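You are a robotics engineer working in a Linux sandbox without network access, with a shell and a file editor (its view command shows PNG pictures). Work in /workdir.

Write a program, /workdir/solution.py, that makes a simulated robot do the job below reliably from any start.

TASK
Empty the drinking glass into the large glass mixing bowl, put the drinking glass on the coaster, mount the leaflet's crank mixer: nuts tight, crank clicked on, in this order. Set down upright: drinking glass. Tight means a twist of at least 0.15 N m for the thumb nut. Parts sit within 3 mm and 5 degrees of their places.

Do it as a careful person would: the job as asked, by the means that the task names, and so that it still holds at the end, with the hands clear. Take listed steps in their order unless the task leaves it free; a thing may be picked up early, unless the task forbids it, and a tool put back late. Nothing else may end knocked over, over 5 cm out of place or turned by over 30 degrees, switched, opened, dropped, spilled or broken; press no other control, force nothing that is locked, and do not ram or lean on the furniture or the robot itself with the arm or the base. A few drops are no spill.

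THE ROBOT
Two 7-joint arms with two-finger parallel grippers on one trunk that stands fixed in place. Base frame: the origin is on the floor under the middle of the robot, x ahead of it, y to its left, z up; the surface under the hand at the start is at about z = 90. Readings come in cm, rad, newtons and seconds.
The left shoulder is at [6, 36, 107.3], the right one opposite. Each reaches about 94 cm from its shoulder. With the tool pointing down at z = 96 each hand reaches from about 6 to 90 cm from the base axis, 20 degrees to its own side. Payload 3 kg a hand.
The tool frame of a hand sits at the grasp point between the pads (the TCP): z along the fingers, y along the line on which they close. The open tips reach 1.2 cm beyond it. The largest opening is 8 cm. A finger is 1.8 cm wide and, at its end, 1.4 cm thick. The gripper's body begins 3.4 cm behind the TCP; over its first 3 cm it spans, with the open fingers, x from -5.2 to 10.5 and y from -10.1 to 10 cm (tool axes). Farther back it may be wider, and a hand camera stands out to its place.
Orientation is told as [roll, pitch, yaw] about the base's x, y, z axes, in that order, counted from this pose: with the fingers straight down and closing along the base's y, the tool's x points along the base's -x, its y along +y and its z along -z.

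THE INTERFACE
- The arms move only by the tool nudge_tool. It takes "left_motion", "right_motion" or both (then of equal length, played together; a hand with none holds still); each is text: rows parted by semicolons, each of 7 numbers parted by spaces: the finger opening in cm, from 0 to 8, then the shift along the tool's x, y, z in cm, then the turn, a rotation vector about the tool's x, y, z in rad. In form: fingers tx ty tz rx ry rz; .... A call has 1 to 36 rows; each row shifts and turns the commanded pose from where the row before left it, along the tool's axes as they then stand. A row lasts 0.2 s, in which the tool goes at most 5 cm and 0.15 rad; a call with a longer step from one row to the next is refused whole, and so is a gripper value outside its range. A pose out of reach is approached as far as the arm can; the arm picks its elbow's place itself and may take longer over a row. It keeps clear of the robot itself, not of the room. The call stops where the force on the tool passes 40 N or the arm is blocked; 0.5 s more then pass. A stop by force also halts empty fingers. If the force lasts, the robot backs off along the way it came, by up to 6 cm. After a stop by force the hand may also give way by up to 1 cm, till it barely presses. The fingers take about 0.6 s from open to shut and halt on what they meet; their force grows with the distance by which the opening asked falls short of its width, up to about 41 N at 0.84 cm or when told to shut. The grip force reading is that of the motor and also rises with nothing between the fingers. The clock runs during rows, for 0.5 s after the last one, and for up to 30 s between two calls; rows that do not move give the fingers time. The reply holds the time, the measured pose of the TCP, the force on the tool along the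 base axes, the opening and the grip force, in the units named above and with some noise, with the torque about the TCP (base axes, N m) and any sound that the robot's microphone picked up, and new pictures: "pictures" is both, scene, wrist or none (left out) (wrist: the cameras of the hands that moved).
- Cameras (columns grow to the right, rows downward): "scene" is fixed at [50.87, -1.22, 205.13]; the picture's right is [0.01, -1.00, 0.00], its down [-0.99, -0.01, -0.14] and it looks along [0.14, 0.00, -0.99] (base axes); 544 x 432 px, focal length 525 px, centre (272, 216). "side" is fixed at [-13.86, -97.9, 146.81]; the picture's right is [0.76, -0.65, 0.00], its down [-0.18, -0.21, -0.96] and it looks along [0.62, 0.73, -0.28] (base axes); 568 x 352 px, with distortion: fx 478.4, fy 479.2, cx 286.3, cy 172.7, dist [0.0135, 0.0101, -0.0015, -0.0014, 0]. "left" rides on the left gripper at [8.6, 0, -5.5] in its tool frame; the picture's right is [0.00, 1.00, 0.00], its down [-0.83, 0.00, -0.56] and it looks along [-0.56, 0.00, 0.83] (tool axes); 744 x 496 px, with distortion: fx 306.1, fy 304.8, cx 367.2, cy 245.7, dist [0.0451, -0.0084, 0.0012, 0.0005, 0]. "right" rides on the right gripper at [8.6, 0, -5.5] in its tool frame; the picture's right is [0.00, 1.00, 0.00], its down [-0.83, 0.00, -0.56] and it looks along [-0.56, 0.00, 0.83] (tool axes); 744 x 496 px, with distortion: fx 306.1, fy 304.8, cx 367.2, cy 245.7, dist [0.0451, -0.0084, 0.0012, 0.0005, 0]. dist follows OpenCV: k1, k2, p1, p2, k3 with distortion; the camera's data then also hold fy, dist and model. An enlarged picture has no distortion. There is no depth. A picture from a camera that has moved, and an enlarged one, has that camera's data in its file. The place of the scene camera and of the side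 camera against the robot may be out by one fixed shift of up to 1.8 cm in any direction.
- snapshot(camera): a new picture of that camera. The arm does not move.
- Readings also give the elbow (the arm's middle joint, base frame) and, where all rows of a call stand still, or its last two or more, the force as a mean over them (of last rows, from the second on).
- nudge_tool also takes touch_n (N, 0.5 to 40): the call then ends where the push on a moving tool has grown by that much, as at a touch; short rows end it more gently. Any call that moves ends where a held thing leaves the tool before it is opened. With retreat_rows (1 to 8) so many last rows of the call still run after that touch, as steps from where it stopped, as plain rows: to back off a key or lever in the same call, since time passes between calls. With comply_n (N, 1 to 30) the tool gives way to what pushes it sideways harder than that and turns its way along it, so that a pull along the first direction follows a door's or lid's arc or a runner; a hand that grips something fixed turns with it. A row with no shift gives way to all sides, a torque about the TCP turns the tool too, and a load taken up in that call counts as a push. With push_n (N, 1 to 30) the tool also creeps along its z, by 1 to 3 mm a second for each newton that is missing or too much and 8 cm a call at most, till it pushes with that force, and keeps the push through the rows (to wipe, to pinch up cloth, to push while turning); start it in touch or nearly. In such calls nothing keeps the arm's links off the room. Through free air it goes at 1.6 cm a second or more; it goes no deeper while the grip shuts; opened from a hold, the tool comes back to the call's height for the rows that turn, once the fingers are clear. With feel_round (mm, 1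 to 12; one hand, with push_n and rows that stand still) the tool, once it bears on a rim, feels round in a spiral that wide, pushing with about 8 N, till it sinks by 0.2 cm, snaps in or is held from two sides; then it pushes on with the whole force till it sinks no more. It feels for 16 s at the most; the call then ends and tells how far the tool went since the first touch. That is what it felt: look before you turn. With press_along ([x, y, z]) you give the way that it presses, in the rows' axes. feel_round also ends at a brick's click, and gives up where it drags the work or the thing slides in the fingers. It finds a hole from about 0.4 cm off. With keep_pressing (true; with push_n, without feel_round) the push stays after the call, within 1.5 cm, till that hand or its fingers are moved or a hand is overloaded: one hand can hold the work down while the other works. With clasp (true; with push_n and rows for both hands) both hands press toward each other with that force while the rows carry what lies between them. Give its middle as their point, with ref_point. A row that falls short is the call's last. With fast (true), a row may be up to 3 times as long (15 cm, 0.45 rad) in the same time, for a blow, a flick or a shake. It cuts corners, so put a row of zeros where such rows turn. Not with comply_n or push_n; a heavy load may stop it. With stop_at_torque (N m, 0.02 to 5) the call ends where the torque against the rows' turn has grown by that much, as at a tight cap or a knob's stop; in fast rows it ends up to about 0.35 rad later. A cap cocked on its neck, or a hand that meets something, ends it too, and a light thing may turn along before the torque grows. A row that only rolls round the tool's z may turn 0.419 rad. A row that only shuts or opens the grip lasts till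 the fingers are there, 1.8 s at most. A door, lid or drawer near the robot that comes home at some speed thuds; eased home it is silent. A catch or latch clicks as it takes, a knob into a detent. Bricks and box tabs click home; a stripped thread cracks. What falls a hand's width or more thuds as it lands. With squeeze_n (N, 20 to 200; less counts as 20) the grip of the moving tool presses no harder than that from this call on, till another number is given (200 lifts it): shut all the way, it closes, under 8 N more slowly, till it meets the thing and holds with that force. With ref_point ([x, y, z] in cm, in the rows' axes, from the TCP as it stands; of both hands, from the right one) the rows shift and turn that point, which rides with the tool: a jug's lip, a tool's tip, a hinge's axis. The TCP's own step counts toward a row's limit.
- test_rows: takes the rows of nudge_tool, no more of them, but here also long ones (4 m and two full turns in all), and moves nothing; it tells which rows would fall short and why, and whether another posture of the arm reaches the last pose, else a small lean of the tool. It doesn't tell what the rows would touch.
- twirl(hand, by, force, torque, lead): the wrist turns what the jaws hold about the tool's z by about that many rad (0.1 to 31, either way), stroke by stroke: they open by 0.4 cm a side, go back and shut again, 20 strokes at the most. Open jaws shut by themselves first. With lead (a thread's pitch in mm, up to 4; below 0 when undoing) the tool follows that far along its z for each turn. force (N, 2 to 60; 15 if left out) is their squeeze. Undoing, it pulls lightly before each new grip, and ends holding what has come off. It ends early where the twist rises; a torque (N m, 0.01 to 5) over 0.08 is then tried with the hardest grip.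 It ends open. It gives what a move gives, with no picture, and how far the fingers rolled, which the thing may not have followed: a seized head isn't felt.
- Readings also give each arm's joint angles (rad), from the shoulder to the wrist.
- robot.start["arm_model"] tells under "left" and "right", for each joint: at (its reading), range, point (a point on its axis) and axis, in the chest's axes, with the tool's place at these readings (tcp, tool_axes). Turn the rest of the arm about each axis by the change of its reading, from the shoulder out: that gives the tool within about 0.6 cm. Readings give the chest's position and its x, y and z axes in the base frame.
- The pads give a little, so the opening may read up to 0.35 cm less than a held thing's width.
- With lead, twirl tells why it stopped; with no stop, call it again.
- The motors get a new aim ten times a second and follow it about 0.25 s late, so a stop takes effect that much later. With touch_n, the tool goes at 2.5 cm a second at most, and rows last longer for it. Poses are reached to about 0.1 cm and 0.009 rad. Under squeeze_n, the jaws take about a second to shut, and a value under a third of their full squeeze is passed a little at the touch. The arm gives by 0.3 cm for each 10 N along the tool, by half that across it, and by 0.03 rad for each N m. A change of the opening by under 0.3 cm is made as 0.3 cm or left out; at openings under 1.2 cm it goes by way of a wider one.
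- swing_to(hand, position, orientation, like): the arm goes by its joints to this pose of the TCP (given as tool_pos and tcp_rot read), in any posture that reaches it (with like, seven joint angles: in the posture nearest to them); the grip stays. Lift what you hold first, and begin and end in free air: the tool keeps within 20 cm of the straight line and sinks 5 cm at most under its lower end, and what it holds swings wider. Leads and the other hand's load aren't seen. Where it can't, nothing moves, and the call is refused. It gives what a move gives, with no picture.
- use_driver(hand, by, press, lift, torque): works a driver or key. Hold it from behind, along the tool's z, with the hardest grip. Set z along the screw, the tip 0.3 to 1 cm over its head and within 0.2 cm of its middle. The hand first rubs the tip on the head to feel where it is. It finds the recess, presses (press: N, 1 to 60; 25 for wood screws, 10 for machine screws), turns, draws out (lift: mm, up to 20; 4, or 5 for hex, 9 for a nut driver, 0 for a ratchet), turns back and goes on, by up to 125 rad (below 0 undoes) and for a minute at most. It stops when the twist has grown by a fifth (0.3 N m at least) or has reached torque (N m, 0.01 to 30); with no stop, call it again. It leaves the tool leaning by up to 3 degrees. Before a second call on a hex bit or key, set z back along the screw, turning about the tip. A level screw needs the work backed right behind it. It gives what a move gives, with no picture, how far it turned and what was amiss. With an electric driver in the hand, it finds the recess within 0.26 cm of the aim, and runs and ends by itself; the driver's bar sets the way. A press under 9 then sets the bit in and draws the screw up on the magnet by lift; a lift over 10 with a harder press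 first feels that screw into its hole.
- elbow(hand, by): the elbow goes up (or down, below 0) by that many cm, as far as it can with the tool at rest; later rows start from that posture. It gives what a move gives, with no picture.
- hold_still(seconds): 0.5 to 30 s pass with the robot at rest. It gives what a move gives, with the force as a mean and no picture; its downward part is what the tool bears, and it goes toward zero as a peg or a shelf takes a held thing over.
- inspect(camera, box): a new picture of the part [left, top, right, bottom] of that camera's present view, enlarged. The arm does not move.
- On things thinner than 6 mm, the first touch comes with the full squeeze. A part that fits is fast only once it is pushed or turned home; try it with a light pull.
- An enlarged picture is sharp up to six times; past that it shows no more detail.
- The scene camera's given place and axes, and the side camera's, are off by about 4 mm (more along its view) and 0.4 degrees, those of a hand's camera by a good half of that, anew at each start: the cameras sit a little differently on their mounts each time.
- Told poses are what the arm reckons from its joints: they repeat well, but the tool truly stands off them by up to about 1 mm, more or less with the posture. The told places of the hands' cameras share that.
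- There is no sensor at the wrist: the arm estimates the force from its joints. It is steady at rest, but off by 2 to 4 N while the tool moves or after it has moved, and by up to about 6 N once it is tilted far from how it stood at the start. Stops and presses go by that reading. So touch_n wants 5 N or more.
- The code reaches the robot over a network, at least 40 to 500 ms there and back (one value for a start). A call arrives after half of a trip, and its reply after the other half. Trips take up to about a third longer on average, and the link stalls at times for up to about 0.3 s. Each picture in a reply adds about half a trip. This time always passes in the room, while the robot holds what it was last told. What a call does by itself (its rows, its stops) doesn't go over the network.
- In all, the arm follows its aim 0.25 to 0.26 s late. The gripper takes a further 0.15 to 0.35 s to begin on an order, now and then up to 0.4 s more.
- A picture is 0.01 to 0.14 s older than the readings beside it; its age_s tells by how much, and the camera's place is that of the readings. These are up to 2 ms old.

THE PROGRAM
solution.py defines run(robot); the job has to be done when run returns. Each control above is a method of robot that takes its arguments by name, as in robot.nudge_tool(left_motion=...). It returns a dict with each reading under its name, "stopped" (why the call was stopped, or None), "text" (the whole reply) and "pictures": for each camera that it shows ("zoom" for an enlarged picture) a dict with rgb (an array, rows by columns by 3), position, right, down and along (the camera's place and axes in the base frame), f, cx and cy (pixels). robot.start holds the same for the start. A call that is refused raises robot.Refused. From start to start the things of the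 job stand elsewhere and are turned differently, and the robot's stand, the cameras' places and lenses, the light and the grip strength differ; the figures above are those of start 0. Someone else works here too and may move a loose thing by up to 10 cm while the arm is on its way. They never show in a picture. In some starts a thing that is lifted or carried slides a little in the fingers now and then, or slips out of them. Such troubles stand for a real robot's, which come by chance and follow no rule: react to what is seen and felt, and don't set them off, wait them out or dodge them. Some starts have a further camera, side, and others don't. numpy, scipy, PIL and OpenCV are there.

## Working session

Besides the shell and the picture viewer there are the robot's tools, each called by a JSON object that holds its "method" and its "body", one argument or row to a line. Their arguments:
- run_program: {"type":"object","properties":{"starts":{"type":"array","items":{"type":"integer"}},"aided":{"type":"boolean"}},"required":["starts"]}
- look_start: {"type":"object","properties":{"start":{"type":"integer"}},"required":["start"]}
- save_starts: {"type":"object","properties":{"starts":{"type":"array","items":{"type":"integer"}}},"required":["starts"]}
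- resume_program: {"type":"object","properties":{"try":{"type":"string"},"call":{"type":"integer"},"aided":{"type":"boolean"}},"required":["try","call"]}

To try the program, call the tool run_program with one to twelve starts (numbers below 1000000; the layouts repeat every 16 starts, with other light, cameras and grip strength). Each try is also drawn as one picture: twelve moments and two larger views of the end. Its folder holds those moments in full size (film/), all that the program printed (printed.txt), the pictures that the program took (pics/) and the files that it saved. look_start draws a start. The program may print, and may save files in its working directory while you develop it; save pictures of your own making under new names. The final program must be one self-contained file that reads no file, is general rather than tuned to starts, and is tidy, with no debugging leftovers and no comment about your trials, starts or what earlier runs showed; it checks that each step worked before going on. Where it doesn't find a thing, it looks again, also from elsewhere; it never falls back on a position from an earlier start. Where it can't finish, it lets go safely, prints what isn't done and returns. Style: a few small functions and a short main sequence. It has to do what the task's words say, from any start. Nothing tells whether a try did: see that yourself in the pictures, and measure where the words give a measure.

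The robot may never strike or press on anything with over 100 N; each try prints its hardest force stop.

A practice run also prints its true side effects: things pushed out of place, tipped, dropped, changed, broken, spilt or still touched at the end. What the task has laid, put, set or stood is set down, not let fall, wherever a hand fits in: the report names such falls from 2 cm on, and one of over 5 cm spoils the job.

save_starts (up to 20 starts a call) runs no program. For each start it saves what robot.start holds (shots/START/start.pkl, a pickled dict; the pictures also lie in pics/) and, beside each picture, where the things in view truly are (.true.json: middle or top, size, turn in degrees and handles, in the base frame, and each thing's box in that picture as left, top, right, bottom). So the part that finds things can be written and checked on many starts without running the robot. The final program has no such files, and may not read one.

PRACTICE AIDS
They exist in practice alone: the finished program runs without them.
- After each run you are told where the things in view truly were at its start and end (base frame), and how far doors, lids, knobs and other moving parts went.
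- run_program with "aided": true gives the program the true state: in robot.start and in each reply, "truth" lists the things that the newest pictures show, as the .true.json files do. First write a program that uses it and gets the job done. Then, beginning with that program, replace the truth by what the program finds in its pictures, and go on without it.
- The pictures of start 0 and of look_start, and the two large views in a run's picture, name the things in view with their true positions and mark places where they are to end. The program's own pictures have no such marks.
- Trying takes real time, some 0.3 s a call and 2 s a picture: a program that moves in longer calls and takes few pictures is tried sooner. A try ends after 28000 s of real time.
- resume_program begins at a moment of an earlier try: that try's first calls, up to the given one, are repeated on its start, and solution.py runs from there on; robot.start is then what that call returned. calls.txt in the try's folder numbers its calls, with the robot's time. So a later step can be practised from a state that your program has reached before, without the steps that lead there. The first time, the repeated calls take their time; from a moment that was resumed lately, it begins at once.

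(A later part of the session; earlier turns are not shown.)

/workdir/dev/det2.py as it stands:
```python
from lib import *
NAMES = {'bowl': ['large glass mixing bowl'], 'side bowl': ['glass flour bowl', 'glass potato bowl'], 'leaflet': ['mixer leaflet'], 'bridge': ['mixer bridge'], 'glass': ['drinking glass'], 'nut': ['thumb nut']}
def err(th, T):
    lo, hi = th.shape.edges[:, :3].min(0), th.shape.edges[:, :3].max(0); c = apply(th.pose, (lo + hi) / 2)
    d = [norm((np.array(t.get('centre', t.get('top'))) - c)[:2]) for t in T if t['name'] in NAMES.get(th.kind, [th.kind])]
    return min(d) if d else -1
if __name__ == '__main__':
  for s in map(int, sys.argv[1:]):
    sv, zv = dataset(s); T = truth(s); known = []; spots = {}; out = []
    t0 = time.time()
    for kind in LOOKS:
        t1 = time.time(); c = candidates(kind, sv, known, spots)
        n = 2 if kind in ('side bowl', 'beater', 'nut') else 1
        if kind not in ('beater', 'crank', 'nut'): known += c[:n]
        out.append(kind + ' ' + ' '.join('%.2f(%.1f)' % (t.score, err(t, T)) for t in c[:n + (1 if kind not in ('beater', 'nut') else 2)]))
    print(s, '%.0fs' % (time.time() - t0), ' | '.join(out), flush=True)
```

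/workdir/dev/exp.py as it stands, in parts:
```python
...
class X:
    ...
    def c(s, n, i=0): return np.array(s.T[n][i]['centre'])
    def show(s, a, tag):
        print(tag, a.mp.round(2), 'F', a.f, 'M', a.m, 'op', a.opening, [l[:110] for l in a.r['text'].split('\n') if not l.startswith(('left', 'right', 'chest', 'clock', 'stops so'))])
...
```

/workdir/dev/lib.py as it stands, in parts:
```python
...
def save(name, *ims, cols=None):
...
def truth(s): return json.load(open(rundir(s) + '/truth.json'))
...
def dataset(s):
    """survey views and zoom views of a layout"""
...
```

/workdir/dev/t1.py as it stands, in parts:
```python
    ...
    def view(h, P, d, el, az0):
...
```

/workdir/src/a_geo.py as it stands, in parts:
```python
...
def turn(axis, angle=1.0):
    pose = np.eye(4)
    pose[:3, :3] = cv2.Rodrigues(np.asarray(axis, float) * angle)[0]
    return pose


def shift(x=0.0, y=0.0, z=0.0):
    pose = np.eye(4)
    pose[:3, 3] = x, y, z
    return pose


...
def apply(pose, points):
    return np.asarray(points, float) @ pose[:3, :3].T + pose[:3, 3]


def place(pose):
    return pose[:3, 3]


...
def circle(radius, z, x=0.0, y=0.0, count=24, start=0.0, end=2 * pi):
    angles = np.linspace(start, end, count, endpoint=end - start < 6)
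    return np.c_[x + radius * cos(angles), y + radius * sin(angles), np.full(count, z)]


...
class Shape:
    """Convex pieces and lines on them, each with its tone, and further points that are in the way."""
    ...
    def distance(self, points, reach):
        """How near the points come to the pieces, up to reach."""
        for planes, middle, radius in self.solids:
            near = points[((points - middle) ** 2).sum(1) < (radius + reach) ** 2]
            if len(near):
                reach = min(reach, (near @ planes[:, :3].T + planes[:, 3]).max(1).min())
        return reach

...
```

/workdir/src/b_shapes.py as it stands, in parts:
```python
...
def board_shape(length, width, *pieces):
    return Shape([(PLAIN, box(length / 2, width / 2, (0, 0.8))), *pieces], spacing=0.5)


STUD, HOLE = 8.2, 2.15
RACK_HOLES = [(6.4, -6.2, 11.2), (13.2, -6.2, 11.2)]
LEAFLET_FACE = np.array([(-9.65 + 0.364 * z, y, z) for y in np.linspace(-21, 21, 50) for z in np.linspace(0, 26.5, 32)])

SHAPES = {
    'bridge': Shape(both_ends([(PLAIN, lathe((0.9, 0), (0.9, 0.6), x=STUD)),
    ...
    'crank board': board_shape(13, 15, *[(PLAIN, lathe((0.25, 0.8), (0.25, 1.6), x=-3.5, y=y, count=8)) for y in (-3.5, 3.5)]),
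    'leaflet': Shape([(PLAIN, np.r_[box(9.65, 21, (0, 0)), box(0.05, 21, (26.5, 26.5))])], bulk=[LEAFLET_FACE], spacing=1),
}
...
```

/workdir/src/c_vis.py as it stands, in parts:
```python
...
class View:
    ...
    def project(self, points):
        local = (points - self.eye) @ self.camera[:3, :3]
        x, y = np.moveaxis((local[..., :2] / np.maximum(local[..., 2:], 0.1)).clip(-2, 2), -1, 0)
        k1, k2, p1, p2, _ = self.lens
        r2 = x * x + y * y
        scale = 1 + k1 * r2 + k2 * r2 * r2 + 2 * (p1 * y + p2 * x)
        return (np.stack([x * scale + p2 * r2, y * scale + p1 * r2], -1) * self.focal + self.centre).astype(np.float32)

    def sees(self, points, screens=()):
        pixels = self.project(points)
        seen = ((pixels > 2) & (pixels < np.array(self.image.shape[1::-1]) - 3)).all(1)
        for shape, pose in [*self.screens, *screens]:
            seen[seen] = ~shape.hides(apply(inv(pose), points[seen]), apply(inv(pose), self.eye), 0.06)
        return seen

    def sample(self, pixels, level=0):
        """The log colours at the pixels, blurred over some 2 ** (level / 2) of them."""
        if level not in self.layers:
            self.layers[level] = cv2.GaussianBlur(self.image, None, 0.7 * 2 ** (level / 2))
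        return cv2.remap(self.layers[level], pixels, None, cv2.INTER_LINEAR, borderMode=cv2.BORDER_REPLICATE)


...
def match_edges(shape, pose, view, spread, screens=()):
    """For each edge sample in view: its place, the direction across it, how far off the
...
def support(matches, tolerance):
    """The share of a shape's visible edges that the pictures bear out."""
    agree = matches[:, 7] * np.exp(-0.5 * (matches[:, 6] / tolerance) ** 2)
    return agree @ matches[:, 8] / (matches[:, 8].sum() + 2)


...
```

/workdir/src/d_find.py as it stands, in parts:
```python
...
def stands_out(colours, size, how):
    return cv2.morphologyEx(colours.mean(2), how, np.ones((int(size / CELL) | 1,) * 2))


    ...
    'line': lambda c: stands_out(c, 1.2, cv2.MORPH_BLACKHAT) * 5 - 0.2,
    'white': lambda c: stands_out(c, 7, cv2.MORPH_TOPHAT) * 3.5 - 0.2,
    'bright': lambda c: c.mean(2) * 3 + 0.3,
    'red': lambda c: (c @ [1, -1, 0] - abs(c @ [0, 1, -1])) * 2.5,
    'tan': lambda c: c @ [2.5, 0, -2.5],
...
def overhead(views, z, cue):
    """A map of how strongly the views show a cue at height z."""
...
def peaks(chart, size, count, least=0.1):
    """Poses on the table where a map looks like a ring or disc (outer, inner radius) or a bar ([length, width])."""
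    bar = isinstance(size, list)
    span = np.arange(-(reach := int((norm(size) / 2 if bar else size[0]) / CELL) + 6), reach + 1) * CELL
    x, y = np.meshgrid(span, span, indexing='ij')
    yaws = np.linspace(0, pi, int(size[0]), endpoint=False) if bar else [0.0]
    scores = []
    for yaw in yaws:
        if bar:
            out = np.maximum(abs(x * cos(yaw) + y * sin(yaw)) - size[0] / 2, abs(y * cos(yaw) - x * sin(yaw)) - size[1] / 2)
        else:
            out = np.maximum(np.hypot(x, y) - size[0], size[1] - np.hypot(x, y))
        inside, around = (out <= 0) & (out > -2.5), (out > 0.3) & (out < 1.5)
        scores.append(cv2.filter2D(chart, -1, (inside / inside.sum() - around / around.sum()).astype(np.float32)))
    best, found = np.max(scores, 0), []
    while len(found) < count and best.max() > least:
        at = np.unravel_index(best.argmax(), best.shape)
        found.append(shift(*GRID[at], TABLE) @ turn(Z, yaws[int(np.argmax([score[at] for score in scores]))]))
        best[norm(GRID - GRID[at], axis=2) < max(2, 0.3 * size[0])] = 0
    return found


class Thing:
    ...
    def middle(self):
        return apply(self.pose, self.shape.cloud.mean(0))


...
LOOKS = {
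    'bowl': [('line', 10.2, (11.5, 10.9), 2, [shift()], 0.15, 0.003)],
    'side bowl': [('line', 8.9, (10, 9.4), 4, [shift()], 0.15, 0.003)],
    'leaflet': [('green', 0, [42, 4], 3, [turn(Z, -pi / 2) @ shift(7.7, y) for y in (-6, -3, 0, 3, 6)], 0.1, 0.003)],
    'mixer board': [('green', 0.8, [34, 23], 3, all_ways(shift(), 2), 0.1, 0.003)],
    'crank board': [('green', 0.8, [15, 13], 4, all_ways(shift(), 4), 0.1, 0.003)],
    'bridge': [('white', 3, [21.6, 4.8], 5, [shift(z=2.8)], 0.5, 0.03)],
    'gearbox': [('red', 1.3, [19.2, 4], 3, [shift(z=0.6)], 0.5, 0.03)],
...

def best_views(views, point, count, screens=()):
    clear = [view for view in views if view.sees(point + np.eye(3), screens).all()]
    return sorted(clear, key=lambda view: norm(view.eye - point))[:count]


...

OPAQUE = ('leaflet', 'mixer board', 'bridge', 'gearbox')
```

```bash
cd /workdir; python - <<'E'
import re
p='src/b_shapes.py'; s=open(p).read()
s=s.replace("(-9.65 + 0.364 * z, y, z)","(-9.65 + 0.577 * z, y, z)")
s=s.replace("'leaflet': Shape([(PLAIN, np.r_[box(9.65, 21, (0, 0)), box(0.05, 21, (26.5, 26.5))])], bulk=[LEAFLET_FACE], spacing=1),",
"'leaflet': Shape([(PLAIN, np.r_[LEAFLET_FACE[[0, 31, -32, -1]], LEAFLET_FACE[[0, 31, -32, -1]] + 0.25 * X])],\n                     bulk=[LEAFLET_FACE], spacing=1),")
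s=s.replace("""    return Shape([(PLAIN, box(length / 2, width / 2, (0, 0.8))), *pieces], spacing=0.5)""",
"""    top = list(product(np.arange(-length / 2, length / 2, 0.8), np.arange(-width / 2, width / 2, 0.8), [0.8]))
    return Shape([(PLAIN, box(length / 2, width / 2, (0, 0.8))), *pieces], bulk=[top], spacing=0.5)""")
open(p,'w').write(s)
p='src/d_find.py'; s=open(p).read()
s=s.replace("""    'white': lambda c: stands_out(c, 7, cv2.MORPH_TOPHAT) * 3.5 - 0.2,
    'bright': lambda c: c.mean(2) * 3 + 0.3,
""","""    'white': lambda c: c.mean(2) * 1.5 + 0.3,
""")
s=s.replace("np.linspace(0, pi, int(size[0]), endpoint=False)","np.linspace(0, pi, int(size[0] * max(1, 2 / size[1])), endpoint=False)")
s=s.replace("""('green', 0, [42, 4], 3, [turn(Z, -pi / 2) @ shift(7.7, y) for y in (-6, -3, 0, 3, 6)], 0.1, 0.003)""",
"""('line', 0, [42, 1], 5, [turn(Z, -pi / 2) @ shift(9.65, y) for y in (-4, -2, 0, 2, 4)], 0.1, 0.003)""")
s=s.replace("view.sees(point + np.eye(3), screens)","view.sees(point + np.eye(3) + 0.3 * Z, screens)")
open(p,'w').write(s)
E
cd dev; export OMP_NUM_THREADS=1; (python det2.py 0 2 4 7 9 > o1.txt &  python det2.py 1 10 11 13 15 > o2.txt; wait); cat o1.txt o2.txt
```

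```text
0 50s bowl 0.41(0.1) 0.17(47.8) | side bowl 0.69(0.3) 0.11(46.6) | leaflet 0.40(-1.0) 0.34(-1.0) | mixer board 0.55(0.1) 0.27(10.2) | crank board 0.54(0.2) 0.37(54.6) | bridge 0.58(0.2) 0.25(30.5) | gearbox 0.55(0.1) 0.28(5.7) | glass 0.56(0.2) 0.21(34.4) | coaster 0.65(0.3) 0.65(0.3) | beater 0.39(0.2) 0.36(0.1) 0.23(37.5) 0.22(39.7) | crank 0.59(0.2) 0.30(8.2) | nut 0.58(0.2) 0.57(0.2) 0.38(5.3) 0.26(59.1)
2 45s bowl 0.37(0.1) | side bowl 0.74(0.0) 0.43(0.0) 0.12(46.9) | leaflet 0.48(1.6) 0.31(57.3) | mixer board 0.57(0.1) 0.27(11.0) | crank board 0.55(0.0) 0.32(54.2) | bridge 0.43(3.0) 0.41(4.2) | gearbox 0.58(0.1) 0.31(5.7) | glass 0.59(0.1) 0.24(33.3) | coaster 0.58(0.2) 0.53(0.2) | beater 0.59(0.1) 0.38(0.2) 0.23(51.4) 0.23(20.2) | crank 0.58(0.1) 0.33(60.4) | nut 0.59(0.1) 0.57(0.1) 0.36(5.3) 0.27(56.3)
4 49s bowl 0.45(0.2) 0.09(45.3) | side bowl 0.74(0.2) 0.41(0.1) 0.13(47.5) | leaflet 0.44(95.0) 0.20(81.0) | mixer board 0.51(0.3) 0.26(10.2) | crank board 0.59(0.3) 0.27(53.4) | bridge 0.40(2.9) 0.37(4.5) | gearbox 0.52(0.2) 0.26(5.4) | glass 0.52(0.1) | coaster 0.57(0.2) 0.57(0.2) | beater 0.54(0.2) 0.52(0.2) 0.24(14.6) 0.23(41.7) | crank 0.57(0.2) 0.31(42.6) | nut 0.57(0.2) 0.57(0.2) 0.32(5.6) 0.23(72.4)
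7 39s bowl 0.46(0.1) 0.10(47.5) | side bowl 0.69(0.2) 0.37(0.3) 0.11(47.1) | leaflet 0.42(1.5) 0.38(11.3) | mixer board 0.59(0.2) 0.18(81.6) | crank board 0.64(0.1) 0.22(42.7) | bridge 0.44(4.5) 0.44(3.0) | gearbox 0.54(0.2) 0.29(5.2) | glass 0.43(0.2) 0.26(32.0) | coaster 0.69(0.2) 0.68(0.1) | beater 0.56(0.2) 0.31(0.3) 0.29(37.0) 0.22(26.8) | crank 0.55(0.2) 0.28(8.5) | nut 0.57(0.1) 0.57(0.1) 0.30(37.4) 0.23(72.8)
9 37s bowl 0.42(0.1) 0.15(46.3) | side bowl 0.70(0.1) 0.38(0.1) 0.12(46.8) | leaflet 0.39(1.8) 0.35(69.7) | mixer board 0.53(0.2) 0.29(10.9) | crank board 0.59(0.2) 0.23(45.7) | bridge 0.48(4.4) 0.48(3.1) | gearbox 0.55(0.2) 0.26(5.5) | glass 0.62(0.0) 0.20(34.0) | coaster 0.68(0.1) 0.68(0.1) | beater 0.54(0.5) 0.39(0.2) 0.21(28.0) 0.21(27.3) | crank 0.55(0.1) 0.27(55.1) | nut 0.61(0.1) 0.54(0.1) 0.32(56.7) 0.23(72.2)
1 45s bowl 0.58(0.1) 0.09(46.1) | side bowl 0.71(0.3) 0.37(0.3) 0.13(46.3) | leaflet 0.44(10.9) 0.37(1.8) | mixer board 0.55(0.2) 0.50(44.4) | crank board 0.65(0.2) 0.34(54.8) | bridge 0.70(0.1) 0.41(5.5) | gearbox 0.54(0.1) 0.25(5.5) | glass 0.56(0.2) 0.15(70.7) | coaster 0.61(0.2) 0.61(0.2) | beater 0.44(0.5) 0.34(0.1) 0.24(11.3) 0.24(0.6) | crank 0.54(0.2) 0.29(46.8) | nut 0.58(0.3) 0.58(0.3) 0.31(49.9) 0.30(62.1)
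10 41s bowl 0.41(0.0) | side bowl 0.78(0.1) 0.38(0.0) 0.08(15.0) | leaflet 0.54(1.4) 0.42(72.1) | mixer board 0.53(0.2) 0.21(10.4) | crank board 0.52(0.1) 0.31(55.2) | bridge 0.41(4.5) 0.41(3.5) | gearbox 0.58(0.2) 0.30(5.1) | glass 0.56(0.1) 0.15(34.0) | coaster 0.59(0.3) 0.58(0.2) | beater 0.39(0.3) 0.30(0.4) 0.22(22.0) 0.21(94.0) | crank 0.60(0.1) 0.30(53.1) | nut 0.50(0.1) 0.49(0.1) 0.28(42.7) 0.25(45.3)
11 39s bowl 0.42(0.0) 0.11(49.7) | side bowl 0.78(0.1) 0.49(0.1) 0.12(46.6) | leaflet 0.50(2.2) 0.39(62.3) | mixer board 0.55(0.0) 0.24(10.5) | crank board 0.56(0.1) 0.31(54.9) | bridge 0.46(3.1) 0.46(4.4) | gearbox 0.56(0.1) 0.29(4.9) | glass 0.61(0.1) 0.23(33.4) | coaster 0.66(0.3) 0.66(0.3) | beater 0.62(0.1) 0.32(0.2) 0.28(0.6) 0.21(49.4) | crank 0.59(0.1) 0.29(4.0) | nut 0.55(0.1) 0.52(0.1) 0.33(59.3) 0.28(7.7)
13 36s bowl 0.56(0.3) 0.12(47.1) | side bowl 0.79(0.1) 0.46(0.2) 0.15(47.3) | leaflet 0.57(2.0) 0.44(11.4) | mixer board 0.57(0.3) 0.28(11.7) | crank board 0.57(0.3) 0.23(42.1) | bridge 0.48(1.2) 0.44(4.4) | gearbox 0.56(0.1) 0.25(5.5) | glass 0.57(0.1) 0.34(32.7) | coaster 0.56(0.2) 0.55(0.2) | beater 0.46(0.4) 0.43(0.1) 0.23(21.6) 0.22(35.4) | crank 0.60(0.2) 0.31(45.9) | nut 0.50(0.1) 0.48(0.1) 0.28(47.0) 0.27(59.6)
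15 36s bowl 0.48(0.1) 0.11(46.1) | side bowl 0.75(0.1) 0.41(0.1) 0.14(46.3) | leaflet 0.52(1.7) 0.43(66.3) | mixer board 0.59(0.2) 0.29(11.1) | crank board 0.65(0.1) 0.34(55.1) | bridge 0.51(4.5) 0.48(3.1) | gearbox 0.59(0.1) 0.27(5.3) | glass 0.58(0.1) 0.27(33.9) | coaster 0.63(0.2) 0.56(0.3) | beater 0.43(0.3) 0.41(0.0) 0.24(26.5) 0.22(25.6) | crank 0.58(0.1) 0.33(56.9) | nut 0.55(0.1) 0.55(0.1) 0.32(58.5) 0.31(28.5)
```

```bash
cd /workdir/dev; export OMP_NUM_THREADS=1; cat > det1.py <<'E'
from lib import *
ims = []
for s in (1, 4, 7):
    sv, zv = dataset(s)
    for z, cue, size, n in ((93, 'white', [21.6, 4.8], 5), (90, 'line', [42, 1], 5), (93.6, 'dark', (1.5, 0), 14)):
        m = overhead(sv, z, cue)
        im = np.dstack([(m * 255).astype(np.uint8)] * 3)
        for P in peaks(m, size, n, 0.02):
            a, b = [((apply(P, [d, 0, 0])[:2] - GRID[0, 0]) / CELL)[::-1].astype(int) for d in (-size[0] / 2, size[0] / 2)]
            cv2.line(im, tuple(a), tuple(b), (255, 0, 0), 1)
        ims.append(cv2.resize(im[::-1, ::-1], None, fx=1.3, fy=1.3))
save('m', *ims, cols=3)
E
python det1.py
```

```text
(no output)
```

View /workdir/pics/m.png

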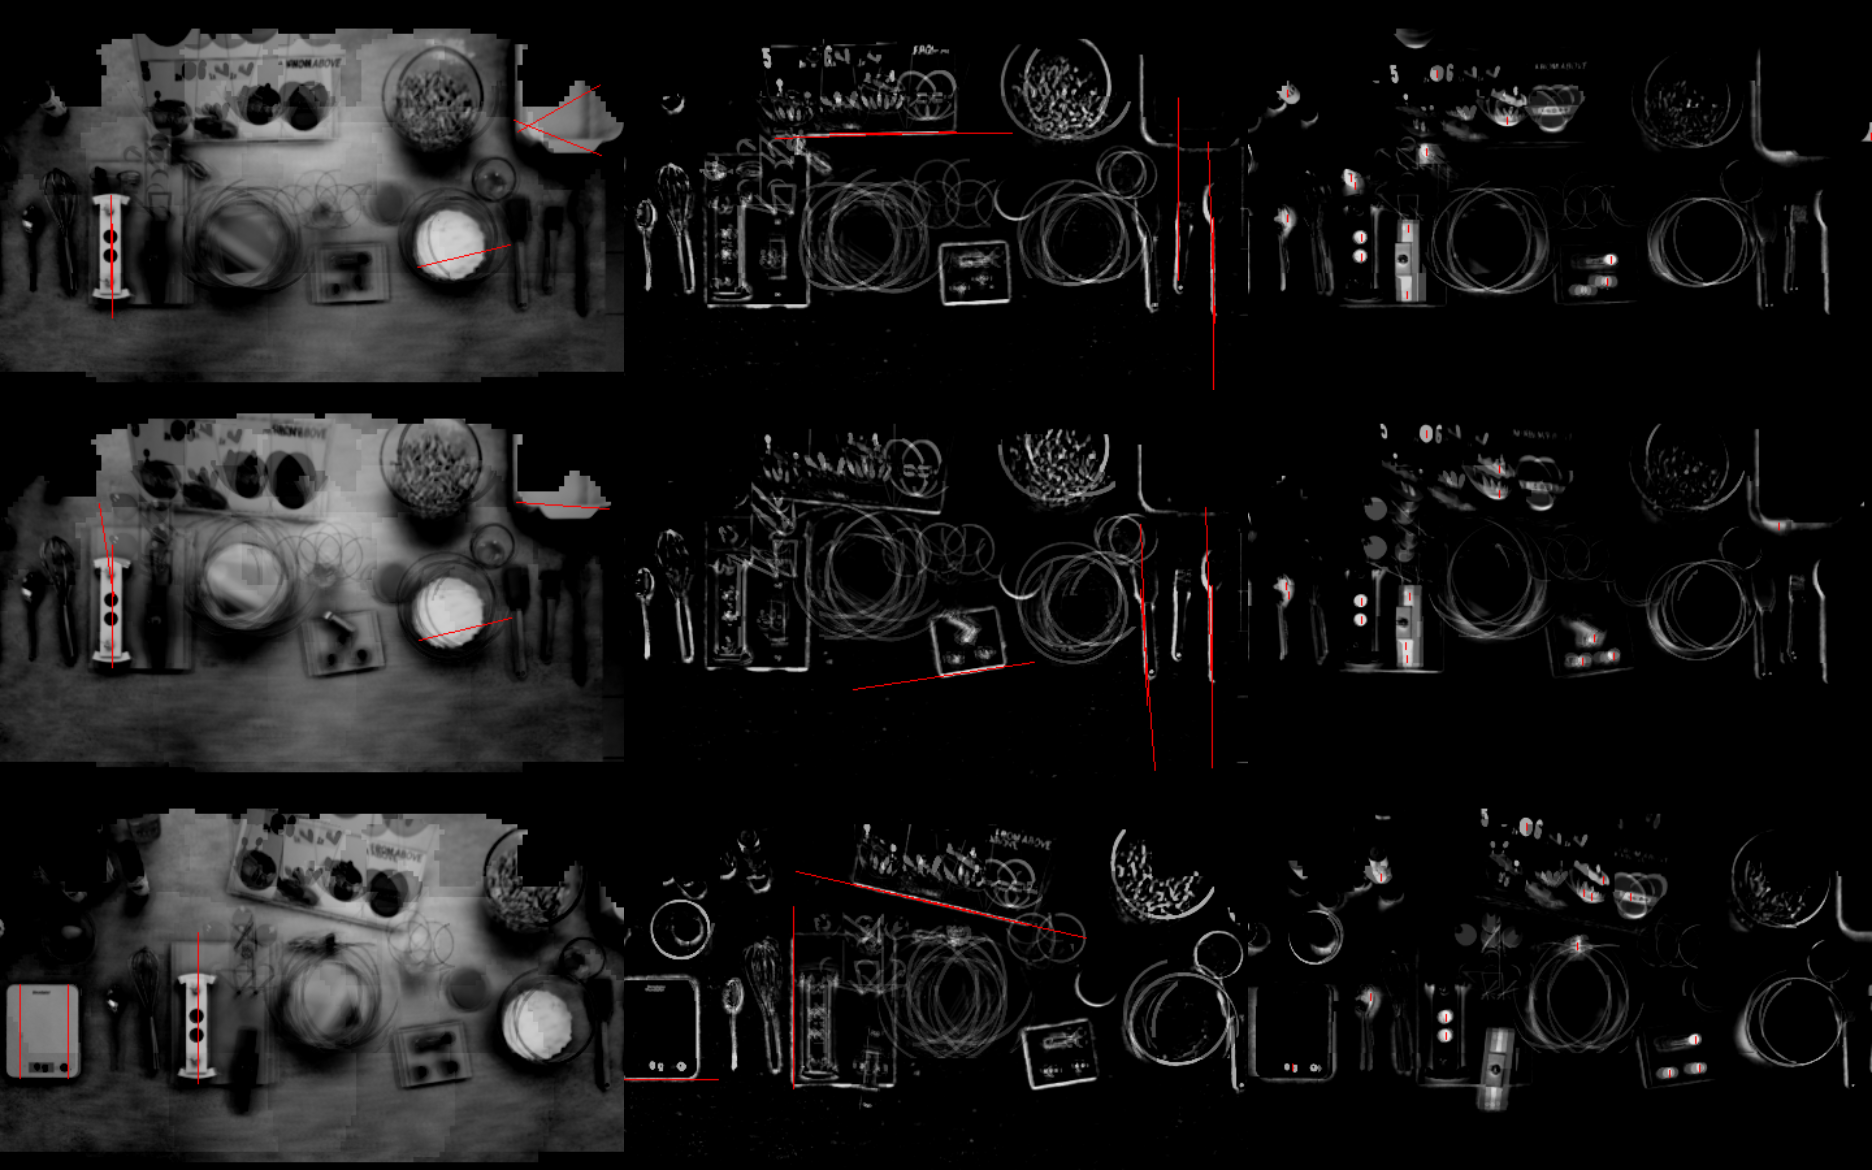

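```bash
cd /workdir; python - <<'E'
p='src/d_find.py'; s=open(p).read()
s=s.replace("""    'white': lambda""","""    'faint line': lambda c: stands_out(c, 1.2, cv2.MORPH_BLACKHAT) * 16 - 0.5,
    'white': lambda""")
s=s.replace("""('line', 0, [42, 1], 5, [turn(Z, -pi / 2) @ shift(9.65, y) for y in (-4, -2, 0, 2, 4)], 0.1, 0.003)""",
"""('faint line', 0, [42, 1], 8, [turn(Z, -pi / 2) @ shift(9.65, y) for y in range(-8, 9)], 0.1, 0.003)""")
s=s.replace("""5, [shift(z=2.8)], 0.5, 0.03)""","""5, [shift(x, 0, 2.8) for x in range(-5, 6)], 0.5, 0.03)""")
a=s.index("def best_views"); 
s=s[:a]+'''OPAQUE = ('leaflet', 'mixer board', 'bridge', 'gearbox')


def screens_of(things):
    return [(thing.shape, thing.pose) for thing in things if thing.kind in OPAQUE]


def best_views(views, point, count, screens):
    clear = [view for view in views if view.sees(point + np.eye(3) + 0.3 * Z, screens).all()]
    return sorted(clear, key=lambda view: norm(view.eye - point))[:count]


def candidates(kind, views, known, spots):
    """Fits of a kind at the places where its cue shows. spots keeps the places found for each cue."""
    shape, screens, rough = SHAPES[kind], screens_of(known), []
    for cue, z, size, count, poses, rise, tilt in LOOKS[kind]:
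        if (key := (cue, z, str(size))) not in spots:
            spots[key] = peaks(overhead(views, TABLE + z, cue), size, count, 0.2 if cue == 'dark' else 0.02)
        for spot in spots[key]:
            near = best_views(views, place(spot) + z * Z, 5, screens if cue == 'dark' else ())
            if len(near) < 2:
                continue
            guesses = sorted([spot @ pose for pose in poses], key=lambda guess: -support(np.vstack(
                [match_edges(shape, guess, view, 0.3) for view in near[:2]]), 0.3))
            doubt = [1.5, 1.5, rise, tilt, tilt, 0.2]
            rough += [(*fit(shape, guess, near[:3], doubt, (0.7, 0.35), screens=screens), near, doubt)
                      for guess in guesses[:3]]
    rough.sort(key=lambda trial: -trial[1])
    return [Thing(kind, *fit(shape, pose, near, doubt, (0.3, 0.2, 0.12), screens=screens))
            for pose, _, near, doubt in rough[:12 if kind == 'beater' else 6]]


# The kinds in the order of search, with how many of each there are and the support that a find needs.
SOUGHT = [{'bowl': (1, 0.25), 'side bowl': (2, 0.22)}, {'leaflet': (1, 0.3)}, {'mixer board': (1, 0.35)},
          {'crank board': (1, 0.4)}, {'bridge': (1, 0.45)}, {'gearbox': (1, 0.38)}, {'glass': (1, 0.3)},
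          {'coaster': (1, 0.35)}, {'crank': (1, 0.4), 'nut': (2, 0.36), 'beater': (2, 0.25)}]


def overlap(one, other):
    points = apply(inv(other.pose) @ one.pose, one.shape.edges[::3, :3])
    if one.kind == other.kind or 'bowl' in one.kind and 'bowl' in other.kind:
        return norm(one.middle - other.middle) < (2 if one.kind in ('nut', 'beater') else 10)
    return 'board' not in other.kind and other.shape.distance(points, 0) < -0.4


def find_things(views, known):
    """The known things and all others that the views show."""
    things, spots = list(known), {}
    for group in SOUGHT:
        lacking = lambda kind: sum(thing.kind == kind for thing in things) < group[kind][0]
        finds = [thing for kind in filter(lacking, group) for thing in candidates(kind, views, things, spots)]
        for thing in sorted(finds, key=lambda find: -find.score):
            if lacking(thing.kind) and thing.score > group[thing.kind][1] and not any(overlap(thing, other) for other in things):
                things.append(thing)
    return things
'''
open(p,'w').write(s)
E
cd dev; cat > det2.py <<'E'
from lib import *
NAMES = {'bowl': ['large glass mixing bowl'], 'side bowl': ['glass flour bowl', 'glass potato bowl'], 'leaflet': ['mixer leaflet'], 'bridge': ['mixer bridge'], 'glass': ['drinking glass'], 'nut': ['thumb nut']}
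def err(th, T):
    lo, hi = th.shape.edges[:, :3].min(0), th.shape.edges[:, :3].max(0); c = apply(th.pose, (lo + hi) / 2)
    if th.kind == 'leaflet': c = th.at
    d = [norm((np.array(t.get('centre', t.get('top'))) - c)[:2]) for t in T if t['name'] in NAMES.get(th.kind, [th.kind])]
    return min(d) if d else -1
if __name__ == '__main__':
  for s in map(int, sys.argv[1:]):
    sv, zv = dataset(s); T = truth(s)
    t0 = time.time()
    th = find_things(sv, [])
    pickle.dump([(t.kind, t.pose, t.score) for t in th], open(f'things{s}.pkl', 'wb'))
    print(s, '%.0fs' % (time.time() - t0), len(th), ' '.join('%s %.2f%s' % (t.kind[:6], t.score, '' if 0 <= err(t, T) < .45 else '(%.1f)' % err(t, T)) for t in th), flush=True)
E
export OMP_NUM_THREADS=1; (python det2.py 0 1 2 3 4 5 6 7 > o1.txt &  python det2.py 8 9 10 11 12 13 14 15 > o2.txt; wait); cat o1.txt o2.txt
```

```text
0 40s 14 side b 0.69 bowl 0.42 leafle 0.40(-1.0) mixer  0.55 crank  0.54 bridge 0.61 gearbo 0.55 glass 0.56 coaste 0.65 crank 0.60 nut 0.58 nut 0.57 beater 0.37 beater 0.37
1 38s 15 side b 0.71 bowl 0.61 side b 0.38 leafle 0.43(10.9) mixer  0.55 crank  0.65 bridge 0.70 gearbo 0.54 glass 0.56 coaste 0.62 nut 0.58 nut 0.58 crank 0.54 beater 0.44 beater 0.35
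2 38s 15 side b 0.75 side b 0.43 bowl 0.37 leafle 0.48 mixer  0.57 crank  0.55 bridge 0.62 gearbo 0.58 glass 0.59 coaste 0.58 beater 0.59 nut 0.59 crank 0.58 nut 0.57 beater 0.39
3 39s 15 side b 0.67 bowl 0.43 side b 0.33 leafle 0.43(10.5) mixer  0.52 crank  0.56 bridge 0.53 gearbo 0.53 glass 0.45 coaste 0.60 crank 0.60 nut 0.56 nut 0.56 beater 0.41 beater 0.40
4 37s 15 side b 0.74 bowl 0.46 side b 0.41 leafle 0.44(96.8) mixer  0.51 crank  0.59 bridge 0.60 gearbo 0.52 glass 0.53 coaste 0.58 nut 0.57 nut 0.57 crank 0.57 beater 0.53 beater 0.52
5 39s 15 side b 0.74 side b 0.49 bowl 0.40(0.5) leafle 0.41(59.9) mixer  0.56 crank  0.51 bridge 0.65 gearbo 0.53 glass 0.51(0.5) coaste 0.68 crank 0.55 nut 0.52 nut 0.46 beater 0.40(0.7) beater 0.30(0.7)
6 39s 15 side b 0.69 bowl 0.51 side b 0.41 leafle 0.45 mixer  0.56 crank  0.49 bridge 0.59 gearbo 0.54 glass 0.45 coaste 0.52 crank 0.57 beater 0.57 nut 0.49 nut 0.47 beater 0.42
7 37s 15 side b 0.69 bowl 0.46 side b 0.37 leafle 0.42 mixer  0.59 crank  0.64 bridge 0.70 gearbo 0.56 glass 0.43 coaste 0.70 nut 0.57 nut 0.57 beater 0.56 crank 0.55 beater 0.31
8 35s 15 side b 0.77 bowl 0.45 side b 0.44 leafle 0.51(0.5) mixer  0.54 crank  0.61 bridge 0.62 gearbo 0.57 glass 0.53 coaste 0.57 beater 0.63 crank 0.48 nut 0.47 beater 0.46 nut 0.45
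9 34s 15 side b 0.70 bowl 0.42 side b 0.38 leafle 0.39 mixer  0.53 crank  0.60 bridge 0.71 gearbo 0.55 glass 0.62 coaste 0.68 nut 0.61 beater 0.58 nut 0.55 crank 0.55 beater 0.38
10 36s 15 side b 0.78 bowl 0.42 side b 0.38 leafle 0.54(0.5) mixer  0.53 crank  0.52 bridge 0.62 gearbo 0.58 glass 0.56 coaste 0.60 crank 0.60 nut 0.53 nut 0.50 beater 0.40 beater 0.31
11 34s 15 side b 0.78 side b 0.49 bowl 0.42 leafle 0.46 mixer  0.55 crank  0.56 bridge 0.71 gearbo 0.56 glass 0.61 coaste 0.66 beater 0.64 crank 0.59 nut 0.55 nut 0.53 beater 0.31
12 32s 15 side b 0.75 bowl 0.45 side b 0.42 leafle 0.51(0.9) mixer  0.59(44.9) crank  0.59 bridge 0.74 gearbo 0.59 glass 0.50 coaste 0.65(0.5) beater 0.59 beater 0.54 nut 0.51 nut 0.50 crank 0.44
13 34s 15 side b 0.80 bowl 0.56 side b 0.46 leafle 0.57 mixer  0.57 crank  0.56 bridge 0.69 gearbo 0.56 glass 0.57 coaste 0.56 crank 0.61 nut 0.54 nut 0.51 beater 0.46 beater 0.44
14 38s 15 side b 0.79 bowl 0.50 side b 0.50 leafle 0.48(10.6) mixer  0.59 crank  0.61 bridge 0.74 gearbo 0.59 glass 0.64 coaste 0.68 beater 0.66 beater 0.62 nut 0.60 nut 0.57 crank 0.54
15 36s 15 side b 0.75 bowl 0.50 side b 0.41 leafle 0.53 mixer  0.59 crank  0.65 bridge 0.75 gearbo 0.59 glass 0.58 coaste 0.64 crank 0.58 nut 0.56 nut 0.55 beater 0.43(0.5) beater 0.41
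```

```bash
cd /workdir/dev; cat > lf.py <<'E'
from lib import *
ims=[]
for s in (2,7,14,4):
    sv, zv = dataset(s); t = [t for t in truth(s) if t['name'] == 'mixer leaflet'][0]
    P = shift(*t['centre'][:2], 90) @ turn(Z, radians(t['yaw'] + 90))
    zz,yy=np.meshgrid(np.arange(28,-2,-.05),np.arange(23,-23,-.05),indexing='ij')
    pts=apply(P,np.stack([-9.65+.577*zz,yy,zz],-1))
    tot=0;cnt=1e-3
    for v in sv:
        seen=v.sees(pts.reshape(-1,3)).reshape(zz.shape)
        tot=tot+seen[...,None]*v.sample(v.project(pts)); cnt=cnt+seen[...,None]
    im=(np.exp(tot/cnt)-16).clip(0,255).astype(np.uint8)
    for y in range(-20,21,5): cv2.putText(im,str(y),(int((23-y)/.05),595),0,.4,(0,0,255),1); cv2.line(im,(int((23-y)/.05),570),(int((23-y)/.05),600),(0,0,255))
    for z in range(0,28,2): cv2.putText(im,str(z),(0,int((28-z)/.05)),0,.4,(0,0,255),1); cv2.line(im,(0,int((28-z)/.05)),(30,int((28-z)/.05)),(0,0,255))
    ims.append(im)
save('m',*ims,cols=2)
E
python lf.py
```

```text
(no output)
```

View /workdir/pics/m.png

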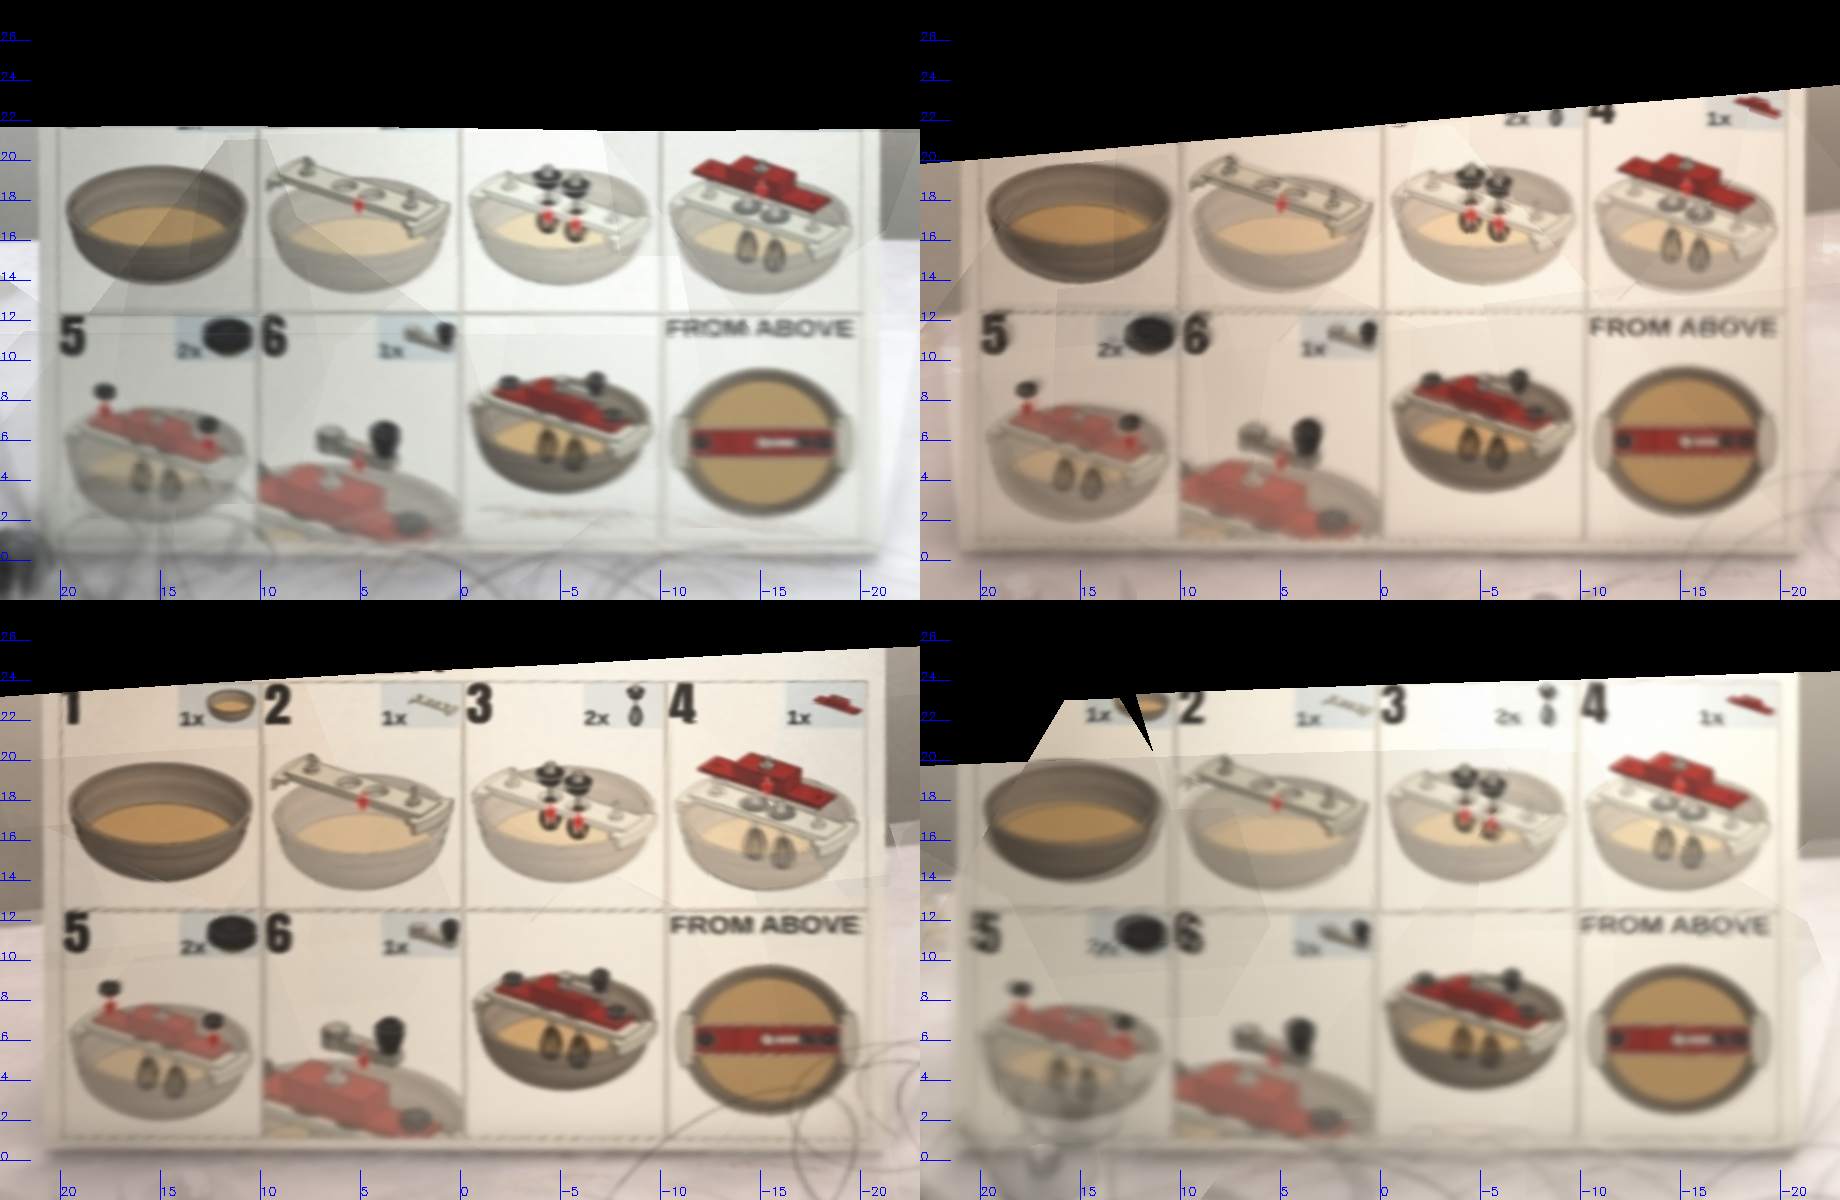

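```bash
cd /workdir; python - <<'E'
p='src/b_shapes.py'; s=open(p).read()
a=s.index("LEAFLET_FACE ="); b=s.index("SHAPES = {")
s=s[:a]+"\n"+s[b:]
s=s.replace('''STUD, HOLE =''','''def leaflet_shape():
    """A leaning sheet, known by its edges and by the first and the last of its pictures."""
    face = shift(-9.65) @ turn(Y, -pi / 3)
    prints = [circle(4.2, 0, 6.9, -15.1, 40), circle(4.45, 0, 0, 15.1, 40) * [0.78, 1, 1] + 19.5 * X]
    sheet = list(product(np.linspace(0, 30.6, 36), np.linspace(-21, 21, 50), [0]))
    return Shape([(PLAIN, apply(face, box((0.4, 30.6), 21, (-0.1, 0))))], [(PLAIN, apply(face, loop)) for loop in prints * 2],
                 [apply(face, sheet)], spacing=1)


STUD, HOLE =''')
a=s.index("    'leaflet': Shape("); b=s.index("}\n\nPALM")
s=s[:a]+"    'leaflet': leaflet_shape(),\n"+s[b:]
s=s.replace("RACK_HOLES = [(6.4, -6.2, 11.2), (13.2, -6.2, 11.2)]\n","")
open(p,'w').write(s)
p='src/d_find.py'; s=open(p).read()
s=s.replace("for y in range(-8, 9)]","for y in range(-13, 14)]")
s=s.replace("if lacking(thing.kind) and thing.score > group[thing.kind][1] and not any(overlap(thing, other) for other in things):",
"if (lacking(thing.kind) and thing.score > group[thing.kind][1] and abs(thing.middle[1]) < 62\n                    and not any(overlap(thing, other) for other in things)):")
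open(p,'w').write(s)
E
cd dev; export OMP_NUM_THREADS=1; (python det2.py 0 1 3 4  > o1.txt &  python det2.py 5 12 14 9 > o2.txt; wait); cat o1.txt o2.txt
```

```text
0 41s 14 side b 0.69 bowl 0.42 leafle 0.54(-1.0) mixer  0.55 crank  0.54 bridge 0.61 gearbo 0.55 glass 0.56 coaste 0.65 crank 0.60 nut 0.58 nut 0.57 beater 0.37 beater 0.37
1 41s 15 side b 0.71 bowl 0.61 side b 0.38 leafle 0.54 mixer  0.71(44.2) crank  0.65 bridge 0.70 gearbo 0.55 glass 0.56 coaste 0.62 nut 0.58 nut 0.58 crank 0.54 beater 0.42 beater 0.32
3 40s 15 side b 0.67 bowl 0.43 side b 0.33 leafle 0.57 mixer  0.52 crank  0.56 bridge 0.53 gearbo 0.53 glass 0.45 coaste 0.60 crank 0.60 nut 0.56 nut 0.56 beater 0.41 beater 0.40
4 39s 15 side b 0.74 bowl 0.46 side b 0.41 leafle 0.50 mixer  0.51 crank  0.59 bridge 0.60 gearbo 0.52 glass 0.53 coaste 0.58 nut 0.57 nut 0.57 crank 0.57 beater 0.53 beater 0.52
5 42s 15 side b 0.74 side b 0.49 bowl 0.40(0.5) leafle 0.58 mixer  0.56 crank  0.51 bridge 0.65 gearbo 0.53 glass 0.51(0.5) coaste 0.68 crank 0.55 nut 0.52 nut 0.46 beater 0.40(0.7) beater 0.30(0.7)
12 37s 15 side b 0.75 bowl 0.45 side b 0.42 leafle 0.57 mixer  0.59(44.9) crank  0.59 bridge 0.74 gearbo 0.59 glass 0.50 coaste 0.65(0.5) beater 0.59 beater 0.54 nut 0.51 nut 0.50 crank 0.44
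14 38s 15 side b 0.79 bowl 0.50 side b 0.50 leafle 0.57 mixer  0.59 crank  0.61 bridge 0.74 gearbo 0.59 glass 0.64 coaste 0.68 beater 0.66 beater 0.62 nut 0.60 nut 0.57 crank 0.54
9 37s 15 side b 0.70 bowl 0.42 side b 0.38 leafle 0.52 mixer  0.53 crank  0.60 bridge 0.71 gearbo 0.55 glass 0.62 coaste 0.68 nut 0.61 beater 0.58 nut 0.55 crank 0.55 beater 0.38
```

```bash
cd /workdir; python - <<'E'
p='src/d_find.py'; s=open(p).read()
s=s.replace("if (lacking(thing.kind) and thing.score > group[thing.kind][1] and abs(thing.middle[1]) < 62\n                    and not any(overlap(thing, other) for other in things)):",
"if lacking(thing.kind) and thing.score > group[thing.kind][1] and not any(overlap(thing, other) for other in things):")
s=s.replace('''    rough.sort(key=lambda trial: -trial[1])
''','''    rough = [trial for trial in sorted(rough, key=lambda trial: -trial[1])
             if np.mean([view.sees(apply(trial[0], shape.edges[::5, :3]), screens) for view in trial[2]]) > 0.4]
''')
open(p,'w').write(s)
E
cd dev; export OMP_NUM_THREADS=1; (python det2.py 0 1 2 3 4 5 6 7 > o1.txt &  python det2.py 8 9 10 11 12 13 14 15 > o2.txt; wait); cat o1.txt o2.txt | sed 's/side b 0...//g'
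```

```text
0 40s 14  bowl 0.42 leafle 0.54(-1.0) mixer  0.55 crank  0.54 bridge 0.61 gearbo 0.55 glass 0.56 coaste 0.65 crank 0.60 nut 0.58 nut 0.57 beater 0.37 beater 0.37
1 37s 15  bowl 0.61  leafle 0.54 mixer  0.55 crank  0.65 bridge 0.70 gearbo 0.54 glass 0.56 coaste 0.62 nut 0.58 nut 0.58 crank 0.54 beater 0.44 beater 0.35
2 39s 15   bowl 0.37 leafle 0.56 mixer  0.57 crank  0.55 bridge 0.62 gearbo 0.58 glass 0.59 coaste 0.58 beater 0.59 nut 0.59 crank 0.58 nut 0.57 beater 0.39
3 41s 15  bowl 0.43  leafle 0.57 mixer  0.52 crank  0.56 bridge 0.53 gearbo 0.53 glass 0.45 coaste 0.60 crank 0.60 nut 0.56 nut 0.56 beater 0.41 beater 0.40
4 36s 15  bowl 0.46  leafle 0.50 mixer  0.51 crank  0.59 bridge 0.60 gearbo 0.52 glass 0.53 coaste 0.58 nut 0.57 nut 0.57 crank 0.57 beater 0.53 beater 0.52
5 42s 15   bowl 0.40(0.5) leafle 0.58 mixer  0.56 crank  0.51 bridge 0.65 gearbo 0.53 glass 0.51(0.5) coaste 0.68 crank 0.55 nut 0.52 nut 0.46 beater 0.40(0.7) beater 0.30(0.7)
6 40s 14  bowl 0.51  leafle 0.58 mixer  0.56 crank  0.49 bridge 0.59 gearbo 0.54 glass 0.45 coaste 0.52 crank 0.57 nut 0.49 nut 0.47 beater 0.42
7 39s 15  bowl 0.46  leafle 0.50 mixer  0.59 crank  0.64 bridge 0.70 gearbo 0.56 glass 0.43 coaste 0.70 nut 0.57 nut 0.57 crank 0.55 beater 0.31 beater 0.30(37.4)
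8 34s 15  bowl 0.45  leafle 0.52 mixer  0.54 crank  0.61 bridge 0.62 gearbo 0.57 glass 0.53 coaste 0.57 beater 0.63 crank 0.48 nut 0.47 beater 0.46 nut 0.45
9 36s 15  bowl 0.42  leafle 0.52 mixer  0.53 crank  0.60 bridge 0.71 gearbo 0.55 glass 0.62 coaste 0.68 nut 0.61 beater 0.58 nut 0.55 crank 0.55 beater 0.38
10 38s 15  bowl 0.42  leafle 0.58 mixer  0.53 crank  0.52 bridge 0.62 gearbo 0.58 glass 0.56 coaste 0.60 crank 0.60 nut 0.53 nut 0.50 beater 0.40 beater 0.31
11 37s 15   bowl 0.42 leafle 0.60 mixer  0.55 crank  0.56 bridge 0.71 gearbo 0.56 glass 0.61 coaste 0.66 beater 0.64 crank 0.59 nut 0.55 nut 0.53 beater 0.31
12 34s 15  bowl 0.45  leafle 0.57 mixer  0.54 crank  0.59 bridge 0.74 gearbo 0.59 glass 0.50 coaste 0.65(0.5) beater 0.67 beater 0.61 nut 0.51 nut 0.50 crank 0.44
13 34s 15  bowl 0.56  leafle 0.60 mixer  0.57 crank  0.56 bridge 0.69 gearbo 0.56 glass 0.57 coaste 0.56 crank 0.61 nut 0.54 nut 0.51 beater 0.46 beater 0.44
14 39s 15  bowl 0.50  leafle 0.57 mixer  0.59 crank  0.61 bridge 0.74 gearbo 0.59 glass 0.64 coaste 0.68 beater 0.66 beater 0.62 nut 0.60 nut 0.57 crank 0.54
15 37s 15  bowl 0.50  leafle 0.59 mixer  0.59 crank  0.65 bridge 0.75 gearbo 0.59 glass 0.58 coaste 0.64 crank 0.58 nut 0.56 nut 0.55 beater 0.43(0.5) beater 0.41
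```

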